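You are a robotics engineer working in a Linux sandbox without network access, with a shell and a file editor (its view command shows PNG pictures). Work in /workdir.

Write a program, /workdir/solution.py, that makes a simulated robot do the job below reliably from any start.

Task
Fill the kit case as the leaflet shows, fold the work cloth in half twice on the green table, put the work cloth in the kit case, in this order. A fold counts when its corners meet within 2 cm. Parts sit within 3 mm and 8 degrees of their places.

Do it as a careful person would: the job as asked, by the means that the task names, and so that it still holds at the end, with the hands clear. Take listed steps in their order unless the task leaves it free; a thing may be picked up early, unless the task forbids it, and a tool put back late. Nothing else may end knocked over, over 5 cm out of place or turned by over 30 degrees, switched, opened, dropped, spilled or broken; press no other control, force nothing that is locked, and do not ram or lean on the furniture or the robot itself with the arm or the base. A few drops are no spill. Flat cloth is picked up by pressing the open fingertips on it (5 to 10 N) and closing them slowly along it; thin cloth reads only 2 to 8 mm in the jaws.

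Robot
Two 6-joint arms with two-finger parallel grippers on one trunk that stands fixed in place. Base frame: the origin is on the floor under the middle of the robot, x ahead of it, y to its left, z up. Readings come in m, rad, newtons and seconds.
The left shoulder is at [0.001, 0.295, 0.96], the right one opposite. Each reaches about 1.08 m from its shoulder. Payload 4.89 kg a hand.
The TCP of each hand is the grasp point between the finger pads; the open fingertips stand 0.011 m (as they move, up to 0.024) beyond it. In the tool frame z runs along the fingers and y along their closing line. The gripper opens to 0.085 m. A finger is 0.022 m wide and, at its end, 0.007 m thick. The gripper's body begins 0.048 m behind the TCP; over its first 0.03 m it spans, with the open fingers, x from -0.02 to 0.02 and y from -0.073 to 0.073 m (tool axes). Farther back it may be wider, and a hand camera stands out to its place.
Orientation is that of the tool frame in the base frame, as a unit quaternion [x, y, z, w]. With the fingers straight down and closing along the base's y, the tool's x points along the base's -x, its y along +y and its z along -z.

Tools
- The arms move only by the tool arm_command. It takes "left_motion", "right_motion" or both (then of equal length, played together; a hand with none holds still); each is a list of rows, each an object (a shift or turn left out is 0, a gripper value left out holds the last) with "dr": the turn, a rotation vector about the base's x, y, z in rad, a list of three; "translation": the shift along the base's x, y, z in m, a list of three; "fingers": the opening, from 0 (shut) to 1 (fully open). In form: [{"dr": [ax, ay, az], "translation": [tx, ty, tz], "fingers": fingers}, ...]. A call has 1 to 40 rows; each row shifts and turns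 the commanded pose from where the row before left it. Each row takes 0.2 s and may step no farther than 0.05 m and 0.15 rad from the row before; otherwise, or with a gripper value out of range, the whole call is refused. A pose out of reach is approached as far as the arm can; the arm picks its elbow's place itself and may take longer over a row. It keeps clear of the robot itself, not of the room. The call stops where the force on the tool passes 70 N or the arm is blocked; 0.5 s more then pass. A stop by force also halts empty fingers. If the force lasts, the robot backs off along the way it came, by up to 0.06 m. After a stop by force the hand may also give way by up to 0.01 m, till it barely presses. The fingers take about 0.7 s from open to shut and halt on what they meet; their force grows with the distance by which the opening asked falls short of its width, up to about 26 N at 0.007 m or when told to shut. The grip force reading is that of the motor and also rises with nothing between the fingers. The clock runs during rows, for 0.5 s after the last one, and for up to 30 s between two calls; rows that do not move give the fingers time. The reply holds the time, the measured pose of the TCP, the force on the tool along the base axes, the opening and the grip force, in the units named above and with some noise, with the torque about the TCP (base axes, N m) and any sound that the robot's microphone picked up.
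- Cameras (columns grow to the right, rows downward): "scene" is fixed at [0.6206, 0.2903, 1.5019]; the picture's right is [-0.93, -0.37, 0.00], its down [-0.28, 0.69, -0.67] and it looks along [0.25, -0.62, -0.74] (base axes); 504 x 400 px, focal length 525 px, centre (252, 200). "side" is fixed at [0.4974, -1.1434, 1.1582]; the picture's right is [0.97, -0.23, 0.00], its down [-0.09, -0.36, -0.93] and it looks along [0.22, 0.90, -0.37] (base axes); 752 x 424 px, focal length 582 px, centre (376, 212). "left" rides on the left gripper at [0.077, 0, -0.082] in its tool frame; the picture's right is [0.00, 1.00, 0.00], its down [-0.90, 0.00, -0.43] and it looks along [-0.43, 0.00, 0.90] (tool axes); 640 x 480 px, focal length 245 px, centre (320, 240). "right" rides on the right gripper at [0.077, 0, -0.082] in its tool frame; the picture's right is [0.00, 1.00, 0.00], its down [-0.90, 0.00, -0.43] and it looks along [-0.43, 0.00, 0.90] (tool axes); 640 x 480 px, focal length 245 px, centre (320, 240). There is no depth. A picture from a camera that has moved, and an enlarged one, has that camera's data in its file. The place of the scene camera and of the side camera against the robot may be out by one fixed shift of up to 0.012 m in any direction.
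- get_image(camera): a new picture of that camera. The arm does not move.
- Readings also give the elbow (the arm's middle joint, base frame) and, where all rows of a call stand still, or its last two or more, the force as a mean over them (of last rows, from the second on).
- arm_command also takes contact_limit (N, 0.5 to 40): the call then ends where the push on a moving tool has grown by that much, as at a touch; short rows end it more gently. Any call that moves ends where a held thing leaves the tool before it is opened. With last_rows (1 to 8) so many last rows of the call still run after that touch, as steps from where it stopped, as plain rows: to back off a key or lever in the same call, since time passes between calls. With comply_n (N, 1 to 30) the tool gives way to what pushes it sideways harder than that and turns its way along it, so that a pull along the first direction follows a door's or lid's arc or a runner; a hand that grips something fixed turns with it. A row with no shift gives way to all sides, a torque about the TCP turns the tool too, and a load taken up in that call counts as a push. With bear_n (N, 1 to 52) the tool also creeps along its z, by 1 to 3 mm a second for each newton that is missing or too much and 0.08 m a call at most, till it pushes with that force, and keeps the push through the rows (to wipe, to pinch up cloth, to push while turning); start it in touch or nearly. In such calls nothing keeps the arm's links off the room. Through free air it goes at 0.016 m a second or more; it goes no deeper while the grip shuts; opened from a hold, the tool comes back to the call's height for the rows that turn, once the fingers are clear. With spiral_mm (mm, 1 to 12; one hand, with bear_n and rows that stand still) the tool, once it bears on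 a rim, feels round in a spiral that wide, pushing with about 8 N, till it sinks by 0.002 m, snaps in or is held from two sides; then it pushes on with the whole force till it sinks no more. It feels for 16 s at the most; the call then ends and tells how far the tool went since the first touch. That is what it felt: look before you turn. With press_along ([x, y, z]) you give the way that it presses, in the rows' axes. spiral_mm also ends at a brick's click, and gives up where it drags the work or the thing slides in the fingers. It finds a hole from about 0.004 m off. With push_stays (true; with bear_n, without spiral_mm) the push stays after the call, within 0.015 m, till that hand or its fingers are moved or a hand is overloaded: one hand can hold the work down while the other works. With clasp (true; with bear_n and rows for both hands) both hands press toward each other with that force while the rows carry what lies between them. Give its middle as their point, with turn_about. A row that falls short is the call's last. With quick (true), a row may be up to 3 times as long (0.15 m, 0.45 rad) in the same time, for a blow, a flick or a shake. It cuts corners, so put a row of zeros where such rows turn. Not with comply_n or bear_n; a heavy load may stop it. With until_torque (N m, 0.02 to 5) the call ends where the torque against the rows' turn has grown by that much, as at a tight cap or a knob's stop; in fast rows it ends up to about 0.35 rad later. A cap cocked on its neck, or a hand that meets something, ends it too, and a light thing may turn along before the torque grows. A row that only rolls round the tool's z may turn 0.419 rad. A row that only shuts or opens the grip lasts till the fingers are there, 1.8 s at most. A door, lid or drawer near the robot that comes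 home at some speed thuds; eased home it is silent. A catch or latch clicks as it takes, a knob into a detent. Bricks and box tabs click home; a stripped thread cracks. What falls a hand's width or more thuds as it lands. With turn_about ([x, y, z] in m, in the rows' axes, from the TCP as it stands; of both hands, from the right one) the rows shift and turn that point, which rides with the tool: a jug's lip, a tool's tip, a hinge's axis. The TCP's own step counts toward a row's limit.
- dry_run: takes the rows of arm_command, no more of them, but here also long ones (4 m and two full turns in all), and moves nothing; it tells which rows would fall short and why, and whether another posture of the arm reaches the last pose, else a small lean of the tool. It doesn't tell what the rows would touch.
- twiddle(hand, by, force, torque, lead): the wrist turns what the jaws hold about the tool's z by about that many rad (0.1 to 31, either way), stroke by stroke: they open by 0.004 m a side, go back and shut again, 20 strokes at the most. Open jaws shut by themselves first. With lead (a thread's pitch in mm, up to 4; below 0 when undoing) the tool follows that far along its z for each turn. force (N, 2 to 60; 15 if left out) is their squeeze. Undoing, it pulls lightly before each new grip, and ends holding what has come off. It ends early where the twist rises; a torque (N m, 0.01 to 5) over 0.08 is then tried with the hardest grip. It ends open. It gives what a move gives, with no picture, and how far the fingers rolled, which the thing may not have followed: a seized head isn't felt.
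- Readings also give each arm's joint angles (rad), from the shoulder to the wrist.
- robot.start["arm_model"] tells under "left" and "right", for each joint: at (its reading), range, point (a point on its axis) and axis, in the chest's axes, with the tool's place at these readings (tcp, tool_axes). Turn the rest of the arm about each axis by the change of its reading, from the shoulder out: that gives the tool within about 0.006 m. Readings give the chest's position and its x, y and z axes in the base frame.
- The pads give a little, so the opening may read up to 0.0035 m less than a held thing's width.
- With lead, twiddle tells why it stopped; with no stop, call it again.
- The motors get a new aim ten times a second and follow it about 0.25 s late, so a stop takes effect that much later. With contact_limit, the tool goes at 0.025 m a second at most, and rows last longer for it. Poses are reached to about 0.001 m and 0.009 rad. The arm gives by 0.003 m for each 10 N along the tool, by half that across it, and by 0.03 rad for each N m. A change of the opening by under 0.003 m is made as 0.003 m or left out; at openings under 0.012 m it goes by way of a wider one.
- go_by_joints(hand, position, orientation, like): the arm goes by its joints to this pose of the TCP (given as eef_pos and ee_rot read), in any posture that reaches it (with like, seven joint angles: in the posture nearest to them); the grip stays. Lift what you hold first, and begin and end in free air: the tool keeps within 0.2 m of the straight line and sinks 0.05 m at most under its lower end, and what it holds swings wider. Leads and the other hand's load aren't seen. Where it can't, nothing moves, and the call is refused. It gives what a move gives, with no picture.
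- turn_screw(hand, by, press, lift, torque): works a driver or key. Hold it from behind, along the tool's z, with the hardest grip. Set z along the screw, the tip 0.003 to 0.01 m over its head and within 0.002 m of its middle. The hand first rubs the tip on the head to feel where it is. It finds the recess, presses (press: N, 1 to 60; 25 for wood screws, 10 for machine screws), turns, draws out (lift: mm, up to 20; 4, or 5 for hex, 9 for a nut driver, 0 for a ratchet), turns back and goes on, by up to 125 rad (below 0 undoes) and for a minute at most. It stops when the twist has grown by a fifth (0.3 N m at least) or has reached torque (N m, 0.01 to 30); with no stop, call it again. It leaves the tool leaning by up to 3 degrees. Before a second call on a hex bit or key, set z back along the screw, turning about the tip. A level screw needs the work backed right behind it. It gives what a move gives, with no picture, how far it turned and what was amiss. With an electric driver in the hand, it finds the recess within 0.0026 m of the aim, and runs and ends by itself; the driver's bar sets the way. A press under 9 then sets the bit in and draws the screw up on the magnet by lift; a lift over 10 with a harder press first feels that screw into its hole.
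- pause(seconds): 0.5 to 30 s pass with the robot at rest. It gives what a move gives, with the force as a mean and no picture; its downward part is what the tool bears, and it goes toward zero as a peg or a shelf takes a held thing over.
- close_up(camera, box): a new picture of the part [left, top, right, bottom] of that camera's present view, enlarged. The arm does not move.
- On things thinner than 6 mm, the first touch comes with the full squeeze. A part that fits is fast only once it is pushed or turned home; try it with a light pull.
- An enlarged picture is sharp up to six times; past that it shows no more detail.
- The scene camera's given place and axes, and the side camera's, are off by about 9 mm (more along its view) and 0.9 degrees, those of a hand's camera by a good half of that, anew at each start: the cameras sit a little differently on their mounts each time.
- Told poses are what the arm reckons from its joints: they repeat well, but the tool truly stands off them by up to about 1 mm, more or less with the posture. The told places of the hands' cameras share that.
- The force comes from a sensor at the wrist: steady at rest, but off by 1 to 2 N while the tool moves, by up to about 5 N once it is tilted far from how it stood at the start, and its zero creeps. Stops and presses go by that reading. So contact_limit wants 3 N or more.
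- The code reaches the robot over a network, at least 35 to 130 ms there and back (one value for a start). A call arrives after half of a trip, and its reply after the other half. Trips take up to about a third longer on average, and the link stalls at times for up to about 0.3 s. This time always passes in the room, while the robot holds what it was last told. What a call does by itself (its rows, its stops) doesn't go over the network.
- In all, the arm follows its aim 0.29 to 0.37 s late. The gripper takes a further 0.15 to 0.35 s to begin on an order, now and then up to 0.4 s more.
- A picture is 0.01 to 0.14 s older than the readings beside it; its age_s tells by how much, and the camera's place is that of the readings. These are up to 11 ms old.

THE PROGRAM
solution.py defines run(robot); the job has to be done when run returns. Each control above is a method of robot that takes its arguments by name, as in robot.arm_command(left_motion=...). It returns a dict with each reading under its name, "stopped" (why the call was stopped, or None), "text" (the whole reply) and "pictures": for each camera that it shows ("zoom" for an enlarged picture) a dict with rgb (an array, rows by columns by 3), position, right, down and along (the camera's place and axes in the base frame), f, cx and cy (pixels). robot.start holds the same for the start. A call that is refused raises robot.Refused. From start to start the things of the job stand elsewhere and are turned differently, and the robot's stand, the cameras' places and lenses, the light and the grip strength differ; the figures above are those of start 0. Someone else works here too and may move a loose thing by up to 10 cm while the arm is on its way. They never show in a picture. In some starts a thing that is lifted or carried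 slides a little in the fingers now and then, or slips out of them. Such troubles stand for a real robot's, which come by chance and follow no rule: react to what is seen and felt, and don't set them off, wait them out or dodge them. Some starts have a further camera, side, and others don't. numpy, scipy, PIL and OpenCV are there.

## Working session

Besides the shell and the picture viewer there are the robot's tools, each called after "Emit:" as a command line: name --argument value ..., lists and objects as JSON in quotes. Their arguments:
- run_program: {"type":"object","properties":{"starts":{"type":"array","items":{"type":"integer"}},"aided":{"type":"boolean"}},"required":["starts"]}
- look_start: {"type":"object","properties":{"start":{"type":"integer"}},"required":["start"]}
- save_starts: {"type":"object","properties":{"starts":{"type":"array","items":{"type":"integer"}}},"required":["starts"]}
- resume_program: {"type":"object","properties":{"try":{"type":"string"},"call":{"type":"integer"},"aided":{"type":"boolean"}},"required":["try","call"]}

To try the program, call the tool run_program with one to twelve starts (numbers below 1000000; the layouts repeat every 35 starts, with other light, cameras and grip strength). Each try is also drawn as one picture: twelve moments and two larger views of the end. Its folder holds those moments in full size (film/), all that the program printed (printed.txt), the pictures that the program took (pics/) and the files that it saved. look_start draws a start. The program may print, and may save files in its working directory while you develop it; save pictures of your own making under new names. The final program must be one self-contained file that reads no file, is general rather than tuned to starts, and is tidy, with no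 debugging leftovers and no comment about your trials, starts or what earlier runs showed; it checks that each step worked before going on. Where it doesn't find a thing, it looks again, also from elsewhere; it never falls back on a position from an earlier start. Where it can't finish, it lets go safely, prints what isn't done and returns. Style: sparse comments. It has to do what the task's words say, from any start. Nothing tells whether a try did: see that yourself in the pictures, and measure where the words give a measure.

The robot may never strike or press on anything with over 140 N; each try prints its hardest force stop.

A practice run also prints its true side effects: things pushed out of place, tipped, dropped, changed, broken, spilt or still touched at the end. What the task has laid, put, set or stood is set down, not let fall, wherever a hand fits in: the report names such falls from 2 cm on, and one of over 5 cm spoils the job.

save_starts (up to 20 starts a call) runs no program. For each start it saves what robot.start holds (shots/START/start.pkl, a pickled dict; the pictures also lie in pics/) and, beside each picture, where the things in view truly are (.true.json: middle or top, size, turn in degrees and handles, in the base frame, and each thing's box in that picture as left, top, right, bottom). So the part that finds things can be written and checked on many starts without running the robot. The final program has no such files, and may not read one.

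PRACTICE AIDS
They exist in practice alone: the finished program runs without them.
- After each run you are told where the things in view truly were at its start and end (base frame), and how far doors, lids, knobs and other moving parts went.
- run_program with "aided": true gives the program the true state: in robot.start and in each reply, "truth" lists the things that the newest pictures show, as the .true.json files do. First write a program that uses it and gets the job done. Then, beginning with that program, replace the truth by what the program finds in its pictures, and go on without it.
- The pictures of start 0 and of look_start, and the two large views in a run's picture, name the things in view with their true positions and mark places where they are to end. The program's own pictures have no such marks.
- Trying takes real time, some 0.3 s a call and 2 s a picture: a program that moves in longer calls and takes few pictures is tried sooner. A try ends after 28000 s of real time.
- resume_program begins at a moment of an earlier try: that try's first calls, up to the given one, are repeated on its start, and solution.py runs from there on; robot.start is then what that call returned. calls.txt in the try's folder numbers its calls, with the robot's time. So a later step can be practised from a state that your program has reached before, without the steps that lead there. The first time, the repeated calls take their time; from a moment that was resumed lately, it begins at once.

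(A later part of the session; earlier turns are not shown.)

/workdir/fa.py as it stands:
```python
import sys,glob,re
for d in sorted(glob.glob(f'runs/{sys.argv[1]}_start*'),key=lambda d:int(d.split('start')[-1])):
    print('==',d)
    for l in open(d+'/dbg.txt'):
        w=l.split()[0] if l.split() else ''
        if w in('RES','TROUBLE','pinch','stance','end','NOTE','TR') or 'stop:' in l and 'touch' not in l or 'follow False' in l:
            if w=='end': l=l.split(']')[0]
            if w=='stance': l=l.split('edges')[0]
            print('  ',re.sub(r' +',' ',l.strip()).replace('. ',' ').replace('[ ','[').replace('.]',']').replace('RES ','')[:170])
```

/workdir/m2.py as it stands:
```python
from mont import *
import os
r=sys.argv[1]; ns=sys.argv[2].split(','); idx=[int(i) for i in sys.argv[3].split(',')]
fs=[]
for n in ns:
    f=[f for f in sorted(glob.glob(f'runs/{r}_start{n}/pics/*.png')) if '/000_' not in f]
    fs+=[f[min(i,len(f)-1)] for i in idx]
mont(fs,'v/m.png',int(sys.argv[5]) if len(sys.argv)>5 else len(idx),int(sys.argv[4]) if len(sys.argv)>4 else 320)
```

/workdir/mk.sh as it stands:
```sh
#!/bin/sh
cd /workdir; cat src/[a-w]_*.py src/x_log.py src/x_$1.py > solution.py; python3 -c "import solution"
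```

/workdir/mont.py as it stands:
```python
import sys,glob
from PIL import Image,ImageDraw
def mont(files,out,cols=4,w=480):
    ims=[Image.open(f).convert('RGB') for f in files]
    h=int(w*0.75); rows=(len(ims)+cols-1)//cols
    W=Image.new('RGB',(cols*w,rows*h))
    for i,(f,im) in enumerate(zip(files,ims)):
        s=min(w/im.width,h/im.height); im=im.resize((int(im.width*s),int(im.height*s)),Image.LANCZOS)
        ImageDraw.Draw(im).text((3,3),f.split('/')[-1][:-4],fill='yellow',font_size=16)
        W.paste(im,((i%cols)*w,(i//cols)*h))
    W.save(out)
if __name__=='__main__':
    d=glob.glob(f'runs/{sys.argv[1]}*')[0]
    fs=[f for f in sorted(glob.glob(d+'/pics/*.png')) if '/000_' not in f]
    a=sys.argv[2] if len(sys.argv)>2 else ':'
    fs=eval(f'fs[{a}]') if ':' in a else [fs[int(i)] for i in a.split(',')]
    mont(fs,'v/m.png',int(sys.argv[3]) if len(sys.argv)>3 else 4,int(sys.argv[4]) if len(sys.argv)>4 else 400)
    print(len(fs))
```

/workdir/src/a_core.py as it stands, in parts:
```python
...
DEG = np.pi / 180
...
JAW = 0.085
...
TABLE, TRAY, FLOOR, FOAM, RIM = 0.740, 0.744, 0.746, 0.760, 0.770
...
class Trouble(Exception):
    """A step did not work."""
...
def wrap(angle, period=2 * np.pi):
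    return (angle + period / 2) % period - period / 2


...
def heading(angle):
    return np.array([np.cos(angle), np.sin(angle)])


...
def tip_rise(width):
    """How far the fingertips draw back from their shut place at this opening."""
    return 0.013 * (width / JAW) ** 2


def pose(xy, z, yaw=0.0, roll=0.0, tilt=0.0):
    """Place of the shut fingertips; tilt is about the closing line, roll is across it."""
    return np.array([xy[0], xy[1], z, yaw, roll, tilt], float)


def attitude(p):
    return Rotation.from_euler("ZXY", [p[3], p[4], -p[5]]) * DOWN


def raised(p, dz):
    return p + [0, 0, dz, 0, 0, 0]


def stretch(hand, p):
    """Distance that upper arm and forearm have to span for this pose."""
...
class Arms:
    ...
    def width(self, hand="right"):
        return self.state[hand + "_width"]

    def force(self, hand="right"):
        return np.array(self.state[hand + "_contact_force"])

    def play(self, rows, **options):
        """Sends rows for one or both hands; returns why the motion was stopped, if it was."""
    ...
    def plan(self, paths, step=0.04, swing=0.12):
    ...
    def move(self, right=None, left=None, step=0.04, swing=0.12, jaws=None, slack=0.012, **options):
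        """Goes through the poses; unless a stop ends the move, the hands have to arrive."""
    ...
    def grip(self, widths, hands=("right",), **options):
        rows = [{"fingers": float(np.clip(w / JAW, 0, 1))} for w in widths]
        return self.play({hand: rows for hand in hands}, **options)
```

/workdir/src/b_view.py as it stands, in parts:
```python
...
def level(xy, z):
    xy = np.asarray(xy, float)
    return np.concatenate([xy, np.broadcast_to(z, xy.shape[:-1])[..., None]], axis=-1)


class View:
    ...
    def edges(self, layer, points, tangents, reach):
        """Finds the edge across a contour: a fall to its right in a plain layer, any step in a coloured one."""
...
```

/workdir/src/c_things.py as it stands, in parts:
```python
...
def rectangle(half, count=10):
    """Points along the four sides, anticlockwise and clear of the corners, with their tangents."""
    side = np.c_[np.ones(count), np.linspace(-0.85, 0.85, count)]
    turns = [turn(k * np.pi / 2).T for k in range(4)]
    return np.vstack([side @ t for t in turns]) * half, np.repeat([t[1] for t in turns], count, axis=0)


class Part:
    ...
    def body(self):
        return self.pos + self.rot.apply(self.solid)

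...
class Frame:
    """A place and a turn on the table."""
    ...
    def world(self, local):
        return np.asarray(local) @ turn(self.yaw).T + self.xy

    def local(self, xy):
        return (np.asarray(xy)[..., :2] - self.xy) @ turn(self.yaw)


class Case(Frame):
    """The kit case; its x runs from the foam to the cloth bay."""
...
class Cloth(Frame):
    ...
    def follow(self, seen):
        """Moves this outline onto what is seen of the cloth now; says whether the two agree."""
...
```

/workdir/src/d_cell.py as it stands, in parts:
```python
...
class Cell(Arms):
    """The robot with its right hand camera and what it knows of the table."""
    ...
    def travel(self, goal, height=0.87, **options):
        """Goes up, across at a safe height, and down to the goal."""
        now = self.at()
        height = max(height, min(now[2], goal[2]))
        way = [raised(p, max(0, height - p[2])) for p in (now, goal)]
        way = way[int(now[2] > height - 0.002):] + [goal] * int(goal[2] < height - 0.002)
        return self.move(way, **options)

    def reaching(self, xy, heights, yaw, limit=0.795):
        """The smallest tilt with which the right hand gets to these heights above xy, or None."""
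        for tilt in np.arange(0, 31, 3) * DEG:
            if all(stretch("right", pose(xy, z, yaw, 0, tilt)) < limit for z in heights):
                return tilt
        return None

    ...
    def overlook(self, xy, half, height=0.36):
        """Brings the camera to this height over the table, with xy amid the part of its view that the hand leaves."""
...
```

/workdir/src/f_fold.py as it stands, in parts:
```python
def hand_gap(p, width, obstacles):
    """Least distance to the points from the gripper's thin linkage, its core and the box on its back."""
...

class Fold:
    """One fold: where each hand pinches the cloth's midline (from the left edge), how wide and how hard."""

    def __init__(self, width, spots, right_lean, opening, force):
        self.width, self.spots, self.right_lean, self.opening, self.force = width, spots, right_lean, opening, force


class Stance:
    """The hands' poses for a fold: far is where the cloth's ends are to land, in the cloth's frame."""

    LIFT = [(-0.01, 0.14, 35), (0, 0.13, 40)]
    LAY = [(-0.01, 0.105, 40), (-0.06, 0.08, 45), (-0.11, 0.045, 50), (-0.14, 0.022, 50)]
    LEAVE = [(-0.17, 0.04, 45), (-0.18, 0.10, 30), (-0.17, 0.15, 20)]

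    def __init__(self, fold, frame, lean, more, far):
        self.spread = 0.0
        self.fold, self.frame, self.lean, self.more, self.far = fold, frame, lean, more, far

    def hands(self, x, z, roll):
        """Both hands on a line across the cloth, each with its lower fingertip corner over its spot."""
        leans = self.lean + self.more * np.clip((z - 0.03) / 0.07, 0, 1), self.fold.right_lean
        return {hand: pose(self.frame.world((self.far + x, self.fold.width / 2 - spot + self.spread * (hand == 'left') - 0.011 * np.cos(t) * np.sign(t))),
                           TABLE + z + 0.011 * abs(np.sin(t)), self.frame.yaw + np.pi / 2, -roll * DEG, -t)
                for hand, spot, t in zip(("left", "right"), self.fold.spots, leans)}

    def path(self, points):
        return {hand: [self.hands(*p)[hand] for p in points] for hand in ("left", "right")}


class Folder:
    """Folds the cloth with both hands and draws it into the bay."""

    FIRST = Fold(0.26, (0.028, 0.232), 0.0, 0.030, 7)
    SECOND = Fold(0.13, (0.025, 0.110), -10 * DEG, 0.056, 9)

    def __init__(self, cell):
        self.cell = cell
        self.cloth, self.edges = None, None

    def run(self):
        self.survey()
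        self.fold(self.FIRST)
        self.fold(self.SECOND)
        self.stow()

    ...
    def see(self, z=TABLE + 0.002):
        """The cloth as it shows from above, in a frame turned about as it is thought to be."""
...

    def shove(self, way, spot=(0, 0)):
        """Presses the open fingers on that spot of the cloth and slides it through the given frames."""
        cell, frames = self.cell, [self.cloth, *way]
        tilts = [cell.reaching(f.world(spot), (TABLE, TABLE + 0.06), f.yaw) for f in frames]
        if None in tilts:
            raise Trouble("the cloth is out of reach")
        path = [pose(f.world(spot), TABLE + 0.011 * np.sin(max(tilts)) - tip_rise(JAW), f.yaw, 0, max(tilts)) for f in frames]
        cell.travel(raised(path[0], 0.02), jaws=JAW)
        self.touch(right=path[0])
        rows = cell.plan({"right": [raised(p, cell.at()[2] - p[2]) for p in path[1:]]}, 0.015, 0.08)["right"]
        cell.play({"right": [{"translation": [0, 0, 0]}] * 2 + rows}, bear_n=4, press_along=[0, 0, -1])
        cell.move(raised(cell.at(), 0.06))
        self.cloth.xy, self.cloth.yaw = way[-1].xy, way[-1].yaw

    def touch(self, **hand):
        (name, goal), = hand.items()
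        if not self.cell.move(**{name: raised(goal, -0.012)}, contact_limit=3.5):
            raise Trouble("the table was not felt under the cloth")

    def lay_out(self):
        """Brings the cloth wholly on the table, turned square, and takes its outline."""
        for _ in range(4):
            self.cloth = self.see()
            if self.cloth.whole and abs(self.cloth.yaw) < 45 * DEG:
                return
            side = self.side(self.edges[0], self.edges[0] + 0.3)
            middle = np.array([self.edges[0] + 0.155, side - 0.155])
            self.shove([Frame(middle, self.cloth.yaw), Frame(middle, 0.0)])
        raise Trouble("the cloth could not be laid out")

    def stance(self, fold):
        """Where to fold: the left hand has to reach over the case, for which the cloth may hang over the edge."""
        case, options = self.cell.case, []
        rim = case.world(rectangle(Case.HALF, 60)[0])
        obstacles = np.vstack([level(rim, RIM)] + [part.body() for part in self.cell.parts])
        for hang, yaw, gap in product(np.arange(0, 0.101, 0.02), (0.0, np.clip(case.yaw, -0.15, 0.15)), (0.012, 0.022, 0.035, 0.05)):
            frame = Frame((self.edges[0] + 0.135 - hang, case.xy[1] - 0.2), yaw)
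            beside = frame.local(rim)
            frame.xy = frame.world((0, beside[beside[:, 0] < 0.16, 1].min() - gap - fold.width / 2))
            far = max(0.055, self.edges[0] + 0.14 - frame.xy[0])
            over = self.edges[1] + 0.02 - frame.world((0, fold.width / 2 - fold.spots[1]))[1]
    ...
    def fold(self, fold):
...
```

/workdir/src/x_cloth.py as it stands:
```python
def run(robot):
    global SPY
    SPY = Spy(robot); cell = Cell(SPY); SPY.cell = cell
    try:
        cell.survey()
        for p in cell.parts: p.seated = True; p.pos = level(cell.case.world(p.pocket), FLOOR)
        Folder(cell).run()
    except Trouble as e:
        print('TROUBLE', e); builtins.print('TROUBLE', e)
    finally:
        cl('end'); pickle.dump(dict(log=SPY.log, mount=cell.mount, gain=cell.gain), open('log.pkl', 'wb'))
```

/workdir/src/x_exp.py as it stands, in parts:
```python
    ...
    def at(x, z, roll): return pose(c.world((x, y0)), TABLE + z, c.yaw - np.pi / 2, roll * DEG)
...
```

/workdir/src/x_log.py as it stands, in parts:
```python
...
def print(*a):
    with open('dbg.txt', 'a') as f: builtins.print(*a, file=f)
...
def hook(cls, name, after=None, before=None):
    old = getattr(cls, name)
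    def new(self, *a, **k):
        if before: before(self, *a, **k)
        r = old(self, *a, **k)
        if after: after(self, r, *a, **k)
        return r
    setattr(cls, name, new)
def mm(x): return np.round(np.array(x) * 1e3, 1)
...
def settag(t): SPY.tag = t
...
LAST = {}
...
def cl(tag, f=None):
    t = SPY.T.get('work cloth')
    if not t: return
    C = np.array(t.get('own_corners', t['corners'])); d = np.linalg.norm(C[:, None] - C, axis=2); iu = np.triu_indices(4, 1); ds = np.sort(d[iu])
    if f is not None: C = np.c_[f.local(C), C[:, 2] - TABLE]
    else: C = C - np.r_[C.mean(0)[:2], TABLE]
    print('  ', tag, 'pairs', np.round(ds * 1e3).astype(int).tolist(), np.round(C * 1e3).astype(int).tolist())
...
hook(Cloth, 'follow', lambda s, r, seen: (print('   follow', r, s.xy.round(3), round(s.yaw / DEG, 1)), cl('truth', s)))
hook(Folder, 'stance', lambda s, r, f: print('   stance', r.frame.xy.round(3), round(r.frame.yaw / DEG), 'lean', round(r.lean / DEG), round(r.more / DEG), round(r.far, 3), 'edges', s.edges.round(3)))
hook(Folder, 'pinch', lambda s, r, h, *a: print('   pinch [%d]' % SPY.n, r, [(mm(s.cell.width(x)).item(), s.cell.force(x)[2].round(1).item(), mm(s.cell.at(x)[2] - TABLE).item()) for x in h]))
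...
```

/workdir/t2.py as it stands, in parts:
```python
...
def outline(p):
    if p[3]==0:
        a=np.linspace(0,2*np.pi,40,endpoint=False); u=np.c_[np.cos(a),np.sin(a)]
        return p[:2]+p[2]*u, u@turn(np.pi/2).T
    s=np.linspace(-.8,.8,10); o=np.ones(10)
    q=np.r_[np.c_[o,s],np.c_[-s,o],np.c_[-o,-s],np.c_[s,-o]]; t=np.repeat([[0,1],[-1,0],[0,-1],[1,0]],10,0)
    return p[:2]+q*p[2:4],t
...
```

View /workdir/v/m.png

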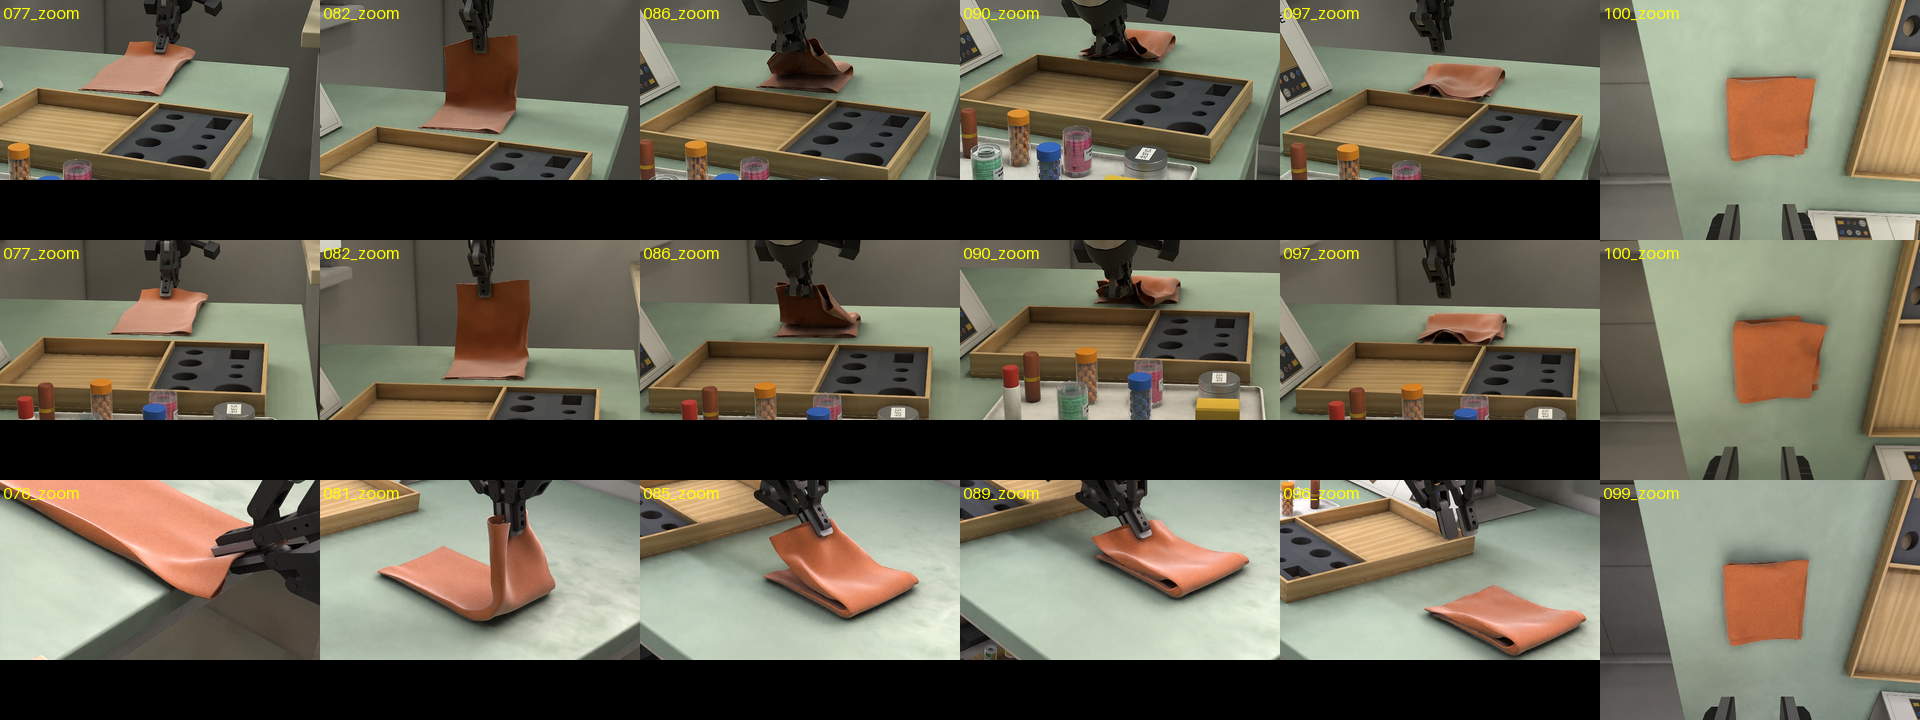

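```bash
cd /workdir; python3 - <<'E'
s=open('src/f_fold.py').read()
i=s.index('class Fold:'); j=s.index('class Folder:')
s=s[:i]+'''class Stance:
    """The hands' poses for the first fold; far is where the cloth's ends are to land, in the cloth's frame."""

    SPOTS = {"left": 0.102, "right": -0.102}
    LIFT = [(-0.01, 0.14, 35), (0, 0.13, 40)]
    LAY = [(-0.01, 0.105, 40), (-0.06, 0.08, 45), (-0.11, 0.045, 50), (-0.14, 0.022, 50)]
    LEAVE = [(-0.17, 0.04, 45), (-0.18, 0.10, 30), (-0.17, 0.15, 20)]

    def __init__(self, frame, lean, more, far):
        self.frame, self.lean, self.more, self.far = frame, lean, more, far

    def hands(self, x, z, roll):
        """Both hands on a line across the cloth, each with its lower fingertip corner over its spot."""
        leans = self.lean + self.more * np.clip((z - 0.03) / 0.07, 0, 1), 0.0
        return {hand: pose(self.frame.world((self.far + x, spot - 0.011 * np.cos(t) * np.sign(t))),
                           TABLE + z + 0.011 * np.sin(t), self.frame.yaw + np.pi / 2, -roll * DEG, -t)
                for (hand, spot), t in zip(self.SPOTS.items(), leans)}

    def path(self, points):
        return {hand: [self.hands(*p)[hand] for p in points] for hand in self.SPOTS}


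'''+s[j:]
s=s.replace('''    FIRST = Fold(0.26, (0.028, 0.232), 0.0, 0.030, 7)
    SECOND = Fold(0.13, (0.025, 0.110), -10 * DEG, 0.056, 9)
''','''    PINCH, SCOOP = 0.03, 0.06
    ARC = [(-0.95, 0.035, 47), (-0.7, 0.062, 25), (-0.2, 0.072, -5), (0.35, 0.058, -35), (0.75, 0.035, -45), (1, 0.018, -45)]
    DRAPE = [(0.085, 0.125), (0.078, 0.1), (0.052, 0.075), (0.022, 0.045), (0, 0.022)]
''')
s=s.replace('''        self.fold(self.FIRST)
        self.fold(self.SECOND)
''','''        self.first_fold()
        self.second_fold()
''')
i=s.index('    def shove(')
s=s[:i]+'''    def shove(self, way, spot=(0, 0)):
        """Presses the open fingers on that spot of the cloth and slides it through the given frames."""
        cell, frames = self.cell, [self.cloth, *way]
        twist = np.pi / 2 * np.round((frames[0].yaw + frames[-1].yaw) / np.pi)
        tilts = [cell.reaching(f.world(spot), (TABLE, TABLE + 0.06), f.yaw - twist) for f in frames]
        if None in tilts:
            raise Trouble("the cloth is out of reach")
        z = TABLE + 0.011 * np.sin(max(tilts)) - tip_rise(JAW)
        path = [pose(f.world(spot), z, f.yaw - twist, 0, max(tilts)) for f in frames]
        cell.travel(raised(path[0], 0.025), jaws=JAW)
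        self.touch(right=path[0])
        rows = cell.plan({"right": [raised(p, cell.at()[2] - p[2]) for p in path[1:]]}, 0.015, 0.08)["right"]
        cell.play({"right": [{"translation": [0, 0, 0]}] * 2 + rows}, bear_n=4, press_along=[0, 0, -1])
        cell.move(raised(cell.at(), 0.06))
        self.cloth.xy, self.cloth.yaw = way[-1].xy, way[-1].yaw

    def touch(self, **hand):
        (name, goal), = hand.items()
        if not self.cell.move(**{name: raised(goal, -0.012)}, contact_limit=3.5):
            raise Trouble("the table was not felt under the cloth")

    def bring(self, goal, spot=(0, 0)):
        """Slides the cloth until it is seen to lie in this frame."""
        for _ in range(4):
            if np.abs(goal.local(self.cloth.xy)).max() < 0.005 and abs(self.cloth.yaw - goal.yaw) < 2.5 * DEG:
                return
            self.shove([goal], spot)
            if not self.cloth.follow(self.see()):
                self.lay_out()
        raise Trouble("the cloth could not be slid into place")

    def lay_out(self):
        """Brings the cloth wholly on the table and takes its outline."""
        for _ in range(4):
            self.cloth = self.see()
            if self.cloth.whole:
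                return
            side = self.side(self.edges[0], self.edges[0] + 0.3)
            self.shove([Frame((self.edges[0] + 0.2, (side + self.edges[1]) / 2), self.cloth.yaw - wrap(self.cloth.yaw, np.pi / 2))])
        raise Trouble("the cloth could not be laid out")

    def stance(self):
        """Where to fold: the left hand has to reach over the case, for which the cloth may hang over the edge."""
        case, options = self.cell.case, []
        rim = case.world(rectangle(Case.HALF, 60)[0])
        obstacles = np.vstack([level(rim, RIM)] + [part.body() for part in self.cell.parts])
        for hang, yaw, gap in product(np.arange(0, 0.101, 0.02), (0.0, np.clip(case.yaw, -0.15, 0.15)), (0.012, 0.022, 0.035, 0.05)):
            frame = Frame((self.edges[0] + 0.135 - hang, case.xy[1] - 0.2), yaw)
            beside = frame.local(rim)
            frame.xy = frame.world((0, beside[beside[:, 0] < 0.16, 1].min() - gap - 0.13))
            far = max(0.055, self.edges[0] + 0.14 - frame.xy[0])
            over = self.edges[1] + 0.02 - frame.world((0, Stance.SPOTS["right"]))[1]
            for lean, more in product(np.arange(25, 46, 5) * DEG, (0, 10 * DEG)):
                stance = Stance(frame, lean, more, far)
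                poses = [stance.hands(*p)["left"] for p in ((-far, 0, 0), *Stance.LIFT, *Stance.LAY[::3])]
                excess = max(stretch("left", p) for p in poses) - 0.803
                room = min(hand_gap(p, self.PINCH, obstacles) for p in (poses[0], poses[-1]))
                flaws = sum(max(0, v) for v in (excess, 0.008 - room, over))
                options.append((hang / 0.08 + (lean + more / 2) / (20 * DEG) - 4 * gap + 200 * flaws, stance))
        return min(options, key=lambda o: o[0])[1]

    def first_fold(self):
        """Both hands pinch the midline, lift it until the halves hang together and lay it towards the robot."""
        cell = self.cell
        self.lay_out()
        stance = self.stance()
        goal, far, lean = stance.frame, stance.far, stance.lean
        self.bring(goal, (max(-0.025, self.edges[0] + 0.035 - min(goal.xy[0], self.cloth.xy[0])), 0))
        cloth = self.cloth
        across = cloth.corners[2:].sum(axis=0) - cloth.corners[:2].sum(axis=0)
        stance.frame = Frame(cloth.xy, cloth.yaw - np.arctan2(*across))
        down = stance.hands(-far, 0, 0)
        cell.move(left=[pose((0.45, 0.0), 1.0, 0, 0, -lean / 2), down["left"] + [-0.05, 0.05, 0.2, -0.5, 0, 0]],
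                  right=[down["right"] + [0, -0.05, 0.17, -0.7, 0, 0], down["right"] + [0, -0.03, 0.12, 0, 0, 0]],
                  jaws=self.PINCH)
        cell.move(**stance.path([(-far, 0.08, 0), (-far, 0.012, 0)]))
        for hand in down:
            self.touch(**{hand: raised(down[hand], -tip_rise(self.PINCH))})
        self.pinch(("left", "right"), self.PINCH, 7)
        cell.move(**stance.path([(-far, 0.06, 10), *Stance.LIFT]), step=0.02)
        cell.move(**stance.path(Stance.LAY), step=0.012)
        self.release(("left", "right"), -1, 4)
        cell.move(**stance.path(Stance.LEAVE), step=0.015)
        cell.move(left=[pose((0.5, -0.1), 1.0, 1.0, 0, -lean / 2), Cell.PARK],
                  right=[pose(cell.at()[:2], 0.92, 0.9), pose(cell.at()[:2] + [0.05, 0], 0.98)], jaws=JAW)
        cloth.xy, cloth.yaw = cloth.world((far - 0.09, 0)), cloth.yaw + np.pi / 2

    def pinch(self, hands, opening, force):
        widths = [opening] * 2 + list(np.linspace(opening, 0, 9)) + [0] * 4
        self.cell.grip(widths, hands, bear_n=force, press_along=[0, 0, -1])

    def release(self, hands, upper, steps):
        """Opens the leaning fingers while the lower one stays where it is."""
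        shift = attitude(self.cell.at()).apply([0, 0.003 * upper, 0]).tolist()
        rows = [{"fingers": 0.1 * (k + 1), "translation": shift} for k in range(steps)] + [{"fingers": 0.1 * steps}] * 2
        self.cell.play({hand: rows for hand in hands})

    def scoop(self, x):
        """Takes what juts over the table's side by its faces, the lower finger coming up from below."""
        cell = self.cell

        def lower(out, z, roll, width=self.SCOOP):
            p = pose((x, self.edges[1] - out), TABLE + z, 0, roll * DEG)
            p[:3] += attitude(p).apply([0, width / 2, tip_rise(width)])
            return p

        cell.travel(lower(0.055, 0.03, 42), jaws=self.SCOOP)
        cell.move([lower(0.05, -0.03, 47), lower(0.012, -0.028, 50), lower(0.006, 0.004, 50)], step=0.01)
        widths = np.linspace(self.SCOOP, 0.004, 9)[1:]
        rows = cell.plan({"right": [lower(0.006, 0.004, 50, w) for w in widths]})["right"]
        cell.play({"right": [{**row, "fingers": w / JAW} for row, w in zip(rows, widths)] + [{"fingers": 0}] * 3})

    def withdraw(self, side):
        p, way = self.cell.at(), side * heading(self.cell.at()[3] + np.pi / 2)
        self.cell.move([p + [*way * 0.03, 0.016, 0, 0, 0], p + [*way * 0.042, 0.06, 0, side * 20 * DEG, 0]], step=0.012)

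    def second_fold(self):
        """The right hand takes the strip's end at the table's side and carries it over to the other end."""
        cell = self.cell
        self.lay_out()
        self.bring(Frame((self.edges[0] + 0.24, self.edges[1] + self.cloth.size[0] / 2 - 0.028), np.pi / 2))
        cloth = self.cloth
        self.scoop(cloth.world((cloth.corners[0] + cloth.corners[3]) / 2)[0])
        start = cloth.local(cell.at())
        middle, radius = (cloth.corners[0, 0] + cloth.corners[1, 0]) / 2, cloth.corners[1, 0] - cloth.corners[0, 0]
        radius = middle - start[0] - 0.002
        cell.move([pose(cloth.world((middle + radius * x, start[1])), TABLE + z, cloth.yaw - np.pi / 2, roll * DEG)
                   for x, z, roll in self.ARC], step=0.012)
        self.release(("right",), -1, 3)
        self.withdraw(1)
        cloth.xy = cloth.world((0.065, 0))

    def stow(self):
        """Takes the packet by its four open corners, and drapes it into the bay."""
        cell = self.cell
        self.lay_out()
        self.bring(Frame((self.edges[0] + 0.2, self.edges[1] + self.cloth.size[0] / 2 - 0.032), -np.pi / 2))
        cloth = self.cloth
        spot = cloth.world((cloth.size[0] / 2, -0.015))
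        self.scoop(spot[0])
        p = cell.at()
        cell.move([p + [0, 0.005, 0.035, 0, -5 * DEG, 0], p + [0, 0.04, 0.1, 0, -25 * DEG, 0], p + [0, 0.08, 0.165, 0, -30 * DEG, 0]], step=0.015)
        way = [pose(cell.case.world(Case.BAY + [-0.015, y - 0.032]), FLOOR + z, cell.case.yaw, 45 * DEG) for y, z in self.DRAPE]
        cell.move(raised(way[0], 0.04), step=0.02)
        cell.move(way, step=0.012)
        self.release(("right",), 1, 3)
        self.withdraw(-1)
        cell.overlook(cell.case.world(Case.BAY), 0.2, 0.3)
'''
open('src/f_fold.py','w').write(s)

s=open('src/x_log.py').read()
i=s.index("hook(Folder, 'stance'")
s=s[:i]+'''hook(Folder, 'stance', lambda s, r: print('   stance', r.frame.xy.round(3), round(r.frame.yaw / DEG), 'lean', round(r.lean / DEG), round(r.more / DEG), round(r.far, 3), 'edges', s.edges.round(3)))
hook(Folder, 'pinch', lambda s, r, h, *a: print('   pinch [%d]' % SPY.n, r, [(mm(s.cell.width(x)).item(), s.cell.force(x)[2].round(1).item(), mm(s.cell.at(x)[2] - TABLE).item()) for x in h]))
hook(Folder, 'scoop', lambda s, r, x: print('   pinch scoop [%d]' % SPY.n, mm(s.cell.width()), s.cell.force().round(1)))
for name in ('first_fold', 'second_fold', 'stow'):
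    hook(Folder, name, None, lambda s, name=name: (print(name, '[%d]' % SPY.n), settag(name)))
def C3():
    t = SPY.T.get('work cloth'); return np.array(t['own_corners'])
def fold_before(s, *a):
    if 'work cloth' not in SPY.T: return
    LAST['C'] = C3(); LAST['F'] = Frame(s.cloth.xy, s.cloth.yaw); LAST['off'] = LAST['F'].local(LAST['C'])
def fold_after(s, r, *a, **k):
    if 'C' not in LAST: return
    F = LAST['F']; B = F.local(LAST.pop('C')); A = F.local(C3()); far = B[:, 0] > 0
    P = C3(); d = np.linalg.norm(P[:, None] - P, axis=2)
    if np.ptp(B[:, 1]) > 0.2:
        e = [A[far & (B[:, 1] * k > 0)][0] - A[~far & (B[:, 1] * k > 0)][0] for k in (1, -1)]
        print('RES fold1 L', mm(e[0]).round(), 'R', mm(e[1]).round(), 'mid', mm(B.mean(0)).round(), 'size', mm(r.size).round(), round(r.area * 1e4))
    elif np.ptp(B[:, 0]) > 0.2:
        print('RES fold2', mm(A[~far].mean(0) - A[far].mean(0)).round(), 'max', mm(d.max()).round(), 'mid', mm(B.mean(0)).round(), 'moved', mm(A[far].mean(0) - B[far].mean(0)).round(), 'size', mm(r.size).round(), round(r.area * 1e4))
hook(Folder, 'see', fold_after)
hook(Folder, 'pinch', None, fold_before)
hook(Folder, 'scoop', None, fold_before)
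def trace(s, tag='', pics=False):
    SPY.get_image(camera='right')
    if pics: SPY.get_image(camera='left')
    if pics and 'side' in SPY.start['pictures']:
        c = SPY.start['pictures']['side']; d = np.array([c['right'], c['down'], c['along']]) @ (s.at()[:3] + [0, 0.04, -0.03] - np.array(c['position'])); u, v = c['cx'] + c['f'] * d[0] / d[2], c['cy'] + c['f'] * d[1] / d[2]
        u = np.clip(u, 100, 652); v = np.clip(v, 75, 349); SPY.close_up(camera='side', box=[int(u - 100), int(v - 75), int(u + 100), int(v + 75)])
    C = C3(); F = LAST['F']; B = LAST['off']; order = np.argsort(B[:, 0] // 0.5 * 10 + B[:, 1])
    print('TR', tag, np.round(np.c_[F.local(C), C[:, 2] - TABLE][order] * 1e3).astype(int).tolist(), mm(s.width()))
def finale(cell):
    t = SPY.T.get('work cloth')
    if t:
        P = C3(); print('RES end max', mm(np.linalg.norm(P[:, None] - P, axis=2).max()).round(), 'centre', mm(cell.case.local(np.array(t['centre'])) - Case.BAY).round(), 'z', mm(t['centre'][2] - FLOOR).round(), mm(P[:, 2] - FLOOR).round())
'''
open('src/x_log.py','w').write(s)
s=open('src/x_cloth.py').read().replace("cl('end');","finale(cell);")
open('src/x_cloth.py','w').write(s)
E
./mk.sh cloth
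```

```text
(no output)
```

Emit:
run_program --starts '[3,5]' --aided true

```text
start 3: the program ran to its end; ended at 164 s after 82 calls; force stops 0; side effects: none; picture: runs/044_start3/film.png
truly, at the start (base frame, m): kit case middle [0.789, -0.151, 0.755], turned -95.0 degrees; amber bead tube middle [0.804, 0.019, 0.772], turned -90.0 degrees; rose kit spool middle [0.74, 0.019, 0.766], turned -90.0 degrees; mint kit spool middle [0.804, 0.085, 0.766], turned -90.0 degrees; blue bead tube middle [0.74, 0.085, 0.772], turned -90.0 degrees; clasp tin middle [0.668, 0.021, 0.759], turned -90.0 degrees; needle case middle [0.862, 0.019, 0.77], turned -90.0 degrees; glue stick middle [0.862, 0.085, 0.775], turned -90.0 degrees; wax block middle [0.668, 0.088, 0.76], turned 0.0 degrees; work cloth middle [0.748, -0.417, 0.741], its own corners [[0.607, -0.289, 0.741], [0.619, -0.549, 0.741], [0.881, -0.54, 0.741], [0.869, -0.28, 0.741]], 100% lying open; green table top [0.9, 0.005, 0.74], turned -90.0 degrees; kit case top [0.853, -0.157, 0.746], turned -95.0 degrees; goods tray middle [0.758, 0.052, 0.746], turned -90.0 degrees; calculator middle [0.45, -0.73, 0.81], turned 174.0 degrees; rubber stamp middle [0.48, -0.85, 0.839], turned -172.0 degrees; teal t-shirt middle [0.758, 0.367, 0.762], its own corners (two of the hem, then the upper outer ends) [[0.706, 0.36, 0.745], [0.725, 0.368, 0.742], [0.795, 0.309, 0.741], [0.673, 0.445, 0.741]], the middle of its top edge [0.805, 0.411, 0.742], 23% lying open
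truly, at the end (base frame, m): kit case middle [0.789, -0.151, 0.755], turned -95.0 degrees; amber bead tube middle [0.804, 0.019, 0.772], turned -90.0 degrees; rose kit spool middle [0.74, 0.019, 0.766], turned -90.0 degrees; mint kit spool middle [0.804, 0.085, 0.766], turned -90.0 degrees; blue bead tube middle [0.74, 0.085, 0.772], turned -90.0 degrees; clasp tin middle [0.668, 0.021, 0.759], turned -90.0 degrees; needle case middle [0.862, 0.019, 0.77], turned -90.0 degrees; glue stick middle [0.862, 0.085, 0.775], turned -90.0 degrees; wax block middle [0.668, 0.088, 0.76], turned 0.0 degrees; work cloth middle [0.854, -0.157, 0.751], its own corners [[0.784, -0.211, 0.747], [0.782, -0.209, 0.752], [0.785, -0.213, 0.75], [0.793, -0.212, 0.749]], 27% lying open; green table top [0.9, 0.005, 0.74], turned -90.0 degrees; kit case top [0.853, -0.157, 0.746], turned -95.0 degrees; kit leaflet middle [1.1, 0.018, 0.873], turned -95.0 degrees; goods tray middle [0.758, 0.052, 0.746], turned -90.0 degrees; teal t-shirt middle [0.758, 0.367, 0.762], its own corners (two of the hem, then the upper outer ends) [[0.706, 0.36, 0.745], [0.725, 0.368, 0.742], [0.795, 0.309, 0.741], [0.673, 0.445, 0.741]], the middle of its top edge [0.805, 0.411, 0.742], 23% lying open

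start 5: the program ran to its end; ended at 188 s after 96 calls; force stops 0; side effects: none; picture: runs/044_start5/film.png
truly, at the start (base frame, m): kit case middle [0.75, -0.205, 0.755], turned -95.0 degrees; amber bead tube middle [0.787, -0.031, 0.772], turned -91.0 degrees; rose kit spool middle [0.723, -0.029, 0.766], turned -91.0 degrees; mint kit spool middle [0.788, 0.035, 0.766], turned -91.0 degrees; blue bead tube middle [0.724, 0.037, 0.772], turned -91.0 degrees; clasp tin middle [0.651, -0.027, 0.759], turned -91.0 degrees; needle case middle [0.845, -0.031, 0.77], turned -91.0 degrees; glue stick middle [0.846, 0.035, 0.775], turned -91.0 degrees; wax block middle [0.652, 0.04, 0.76], turned -1.0 degrees; work cloth middle [0.825, -0.493, 0.741], its own corners [[0.713, -0.338, 0.741], [0.672, -0.595, 0.741], [0.93, -0.64, 0.741], [0.972, -0.384, 0.741]], 100% lying open; green table top [0.9, -0.045, 0.74], turned -90.0 degrees; kit case top [0.814, -0.211, 0.746], turned -95.0 degrees; goods tray middle [0.742, 0.003, 0.746], turned -91.0 degrees; teal t-shirt middle [0.757, 0.317, 0.762], its own corners (two of the hem, then the upper outer ends) [[0.706, 0.31, 0.745], [0.725, 0.319, 0.742], [0.795, 0.26, 0.741], [0.673, 0.395, 0.741]], the middle of its top edge [0.805, 0.361, 0.742], 23% lying open
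truly, at the end (base frame, m): kit case middle [0.75, -0.205, 0.755], turned -95.0 degrees; amber bead tube middle [0.787, -0.031, 0.772], turned -91.0 degrees; rose kit spool middle [0.723, -0.029, 0.766], turned -91.0 degrees; mint kit spool middle [0.788, 0.035, 0.766], turned -91.0 degrees; blue bead tube middle [0.724, 0.037, 0.772], turned -91.0 degrees; clasp tin middle [0.651, -0.027, 0.759], turned -91.0 degrees; needle case middle [0.845, -0.031, 0.77], turned -91.0 degrees; glue stick middle [0.846, 0.035, 0.775], turned -91.0 degrees; wax block middle [0.652, 0.04, 0.76], turned -1.0 degrees; work cloth middle [0.816, -0.204, 0.751], its own corners [[0.748, -0.257, 0.747], [0.747, -0.255, 0.752], [0.745, -0.263, 0.751], [0.752, -0.258, 0.749]], 28% lying open; green table top [0.9, -0.045, 0.74], turned -90.0 degrees; kit case top [0.814, -0.211, 0.746], turned -95.0 degrees; kit leaflet middle [1.094, -0.177, 0.873], turned -93.0 degrees; goods tray middle [0.742, 0.003, 0.746], turned -91.0 degrees; teal t-shirt middle [0.757, 0.317, 0.762], its own corners (two of the hem, then the upper outer ends) [[0.706, 0.31, 0.745], [0.725, 0.319, 0.742], [0.795, 0.26, 0.741], [0.673, 0.395, 0.741]], the middle of its top edge [0.805, 0.361, 0.742], 23% lying open
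```

```bash
cd /workdir; python3 fa.py 044; python3 m2.py 044 3,5 -5,-4,-3,-2,-1 320
```

```text
== runs/044_start3
   stance [0.705 -0.424] 0 lean 25 0 0.055
   pinch [39] None [(3.2, 6.8, 5.3), (1.9, 6.8, 1.1)]
   fold1 L [-9 -1] R [-1 0] mid [-0 0] size [257 129] 329
   pinch scoop [57] 2.4 [-0.6 1.6 -1.5]
   fold2 [4 -4] max 10.0 mid [6 -62] moved [-2 1] size [126 130] 170
   pinch scoop [74] 4.0 [-0.5 2.1 1 ]
   end max 12.0 centre [-0 1] z 5.0 [1 6 4 3]
== runs/044_start5
   stance [0.679 -0.451] -5 lean 30 0 0.055
   pinch [39] None [(2.1, 6.3, 6.6), (2.1, 6.4, 1.0)]
   fold1 L [-3 -3] R [2 -2] mid [2 -2] size [261 124] 329
   pinch scoop [64] 2.4 [1.8 -0.4 -0.5]
   fold2 [6 -2] max 11.0 mid [2 -63] moved [-2 2] size [131 129] 174
   pinch scoop [88] 3.8 [2.4 0.5 4.8]
   end max 9.0 centre [2 5] z 5.0 [1 6 5 3]
```

View /workdir/v/m.png

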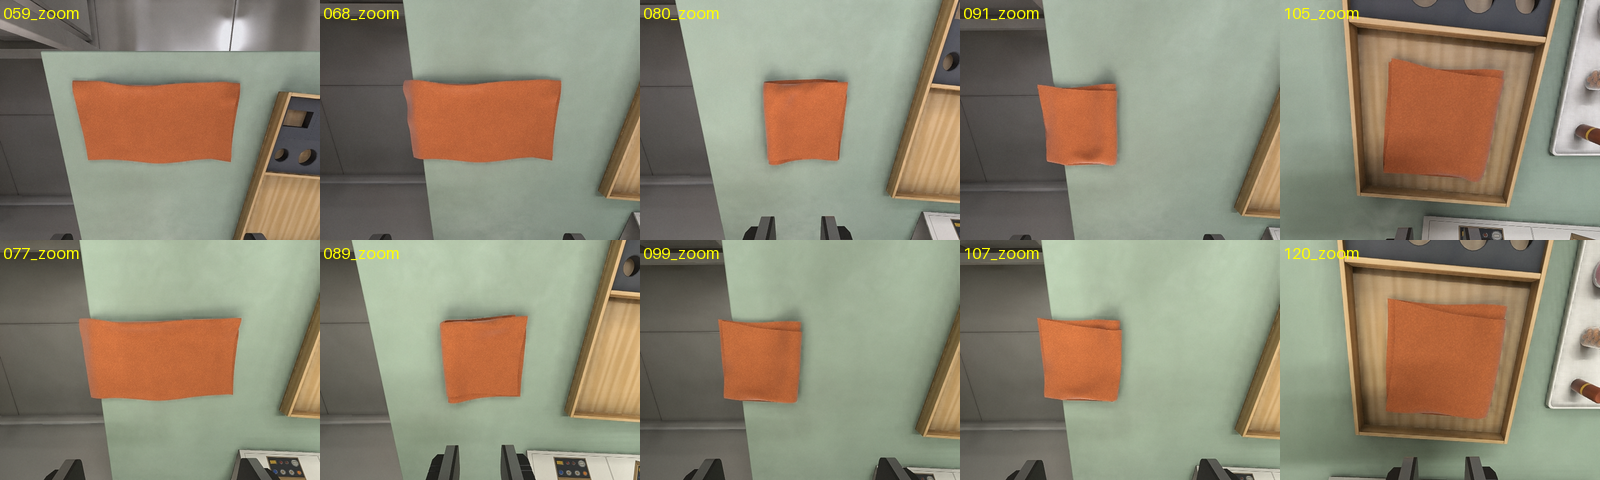

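```bash
cd /workdir; cat >> src/x_log.py <<'E'
def where(s, r, h, *a):
    B = LAST['off']; F = LAST['F']
    print('NOTE mids', [mm(B[B[:, 1] * k > 0, 0].mean()).item() for k in (1, -1)], 'seen', [mm(s.cloth.corners[i].mean(0)[0]).item() for i in ([2, 3], [0, 1])], 'hands', [mm(F.local(s.cell.at(x))[0]).item() for x in h])
hook(Folder, 'pinch', where)
E
./mk.sh cloth
```

```text
(no output)
```

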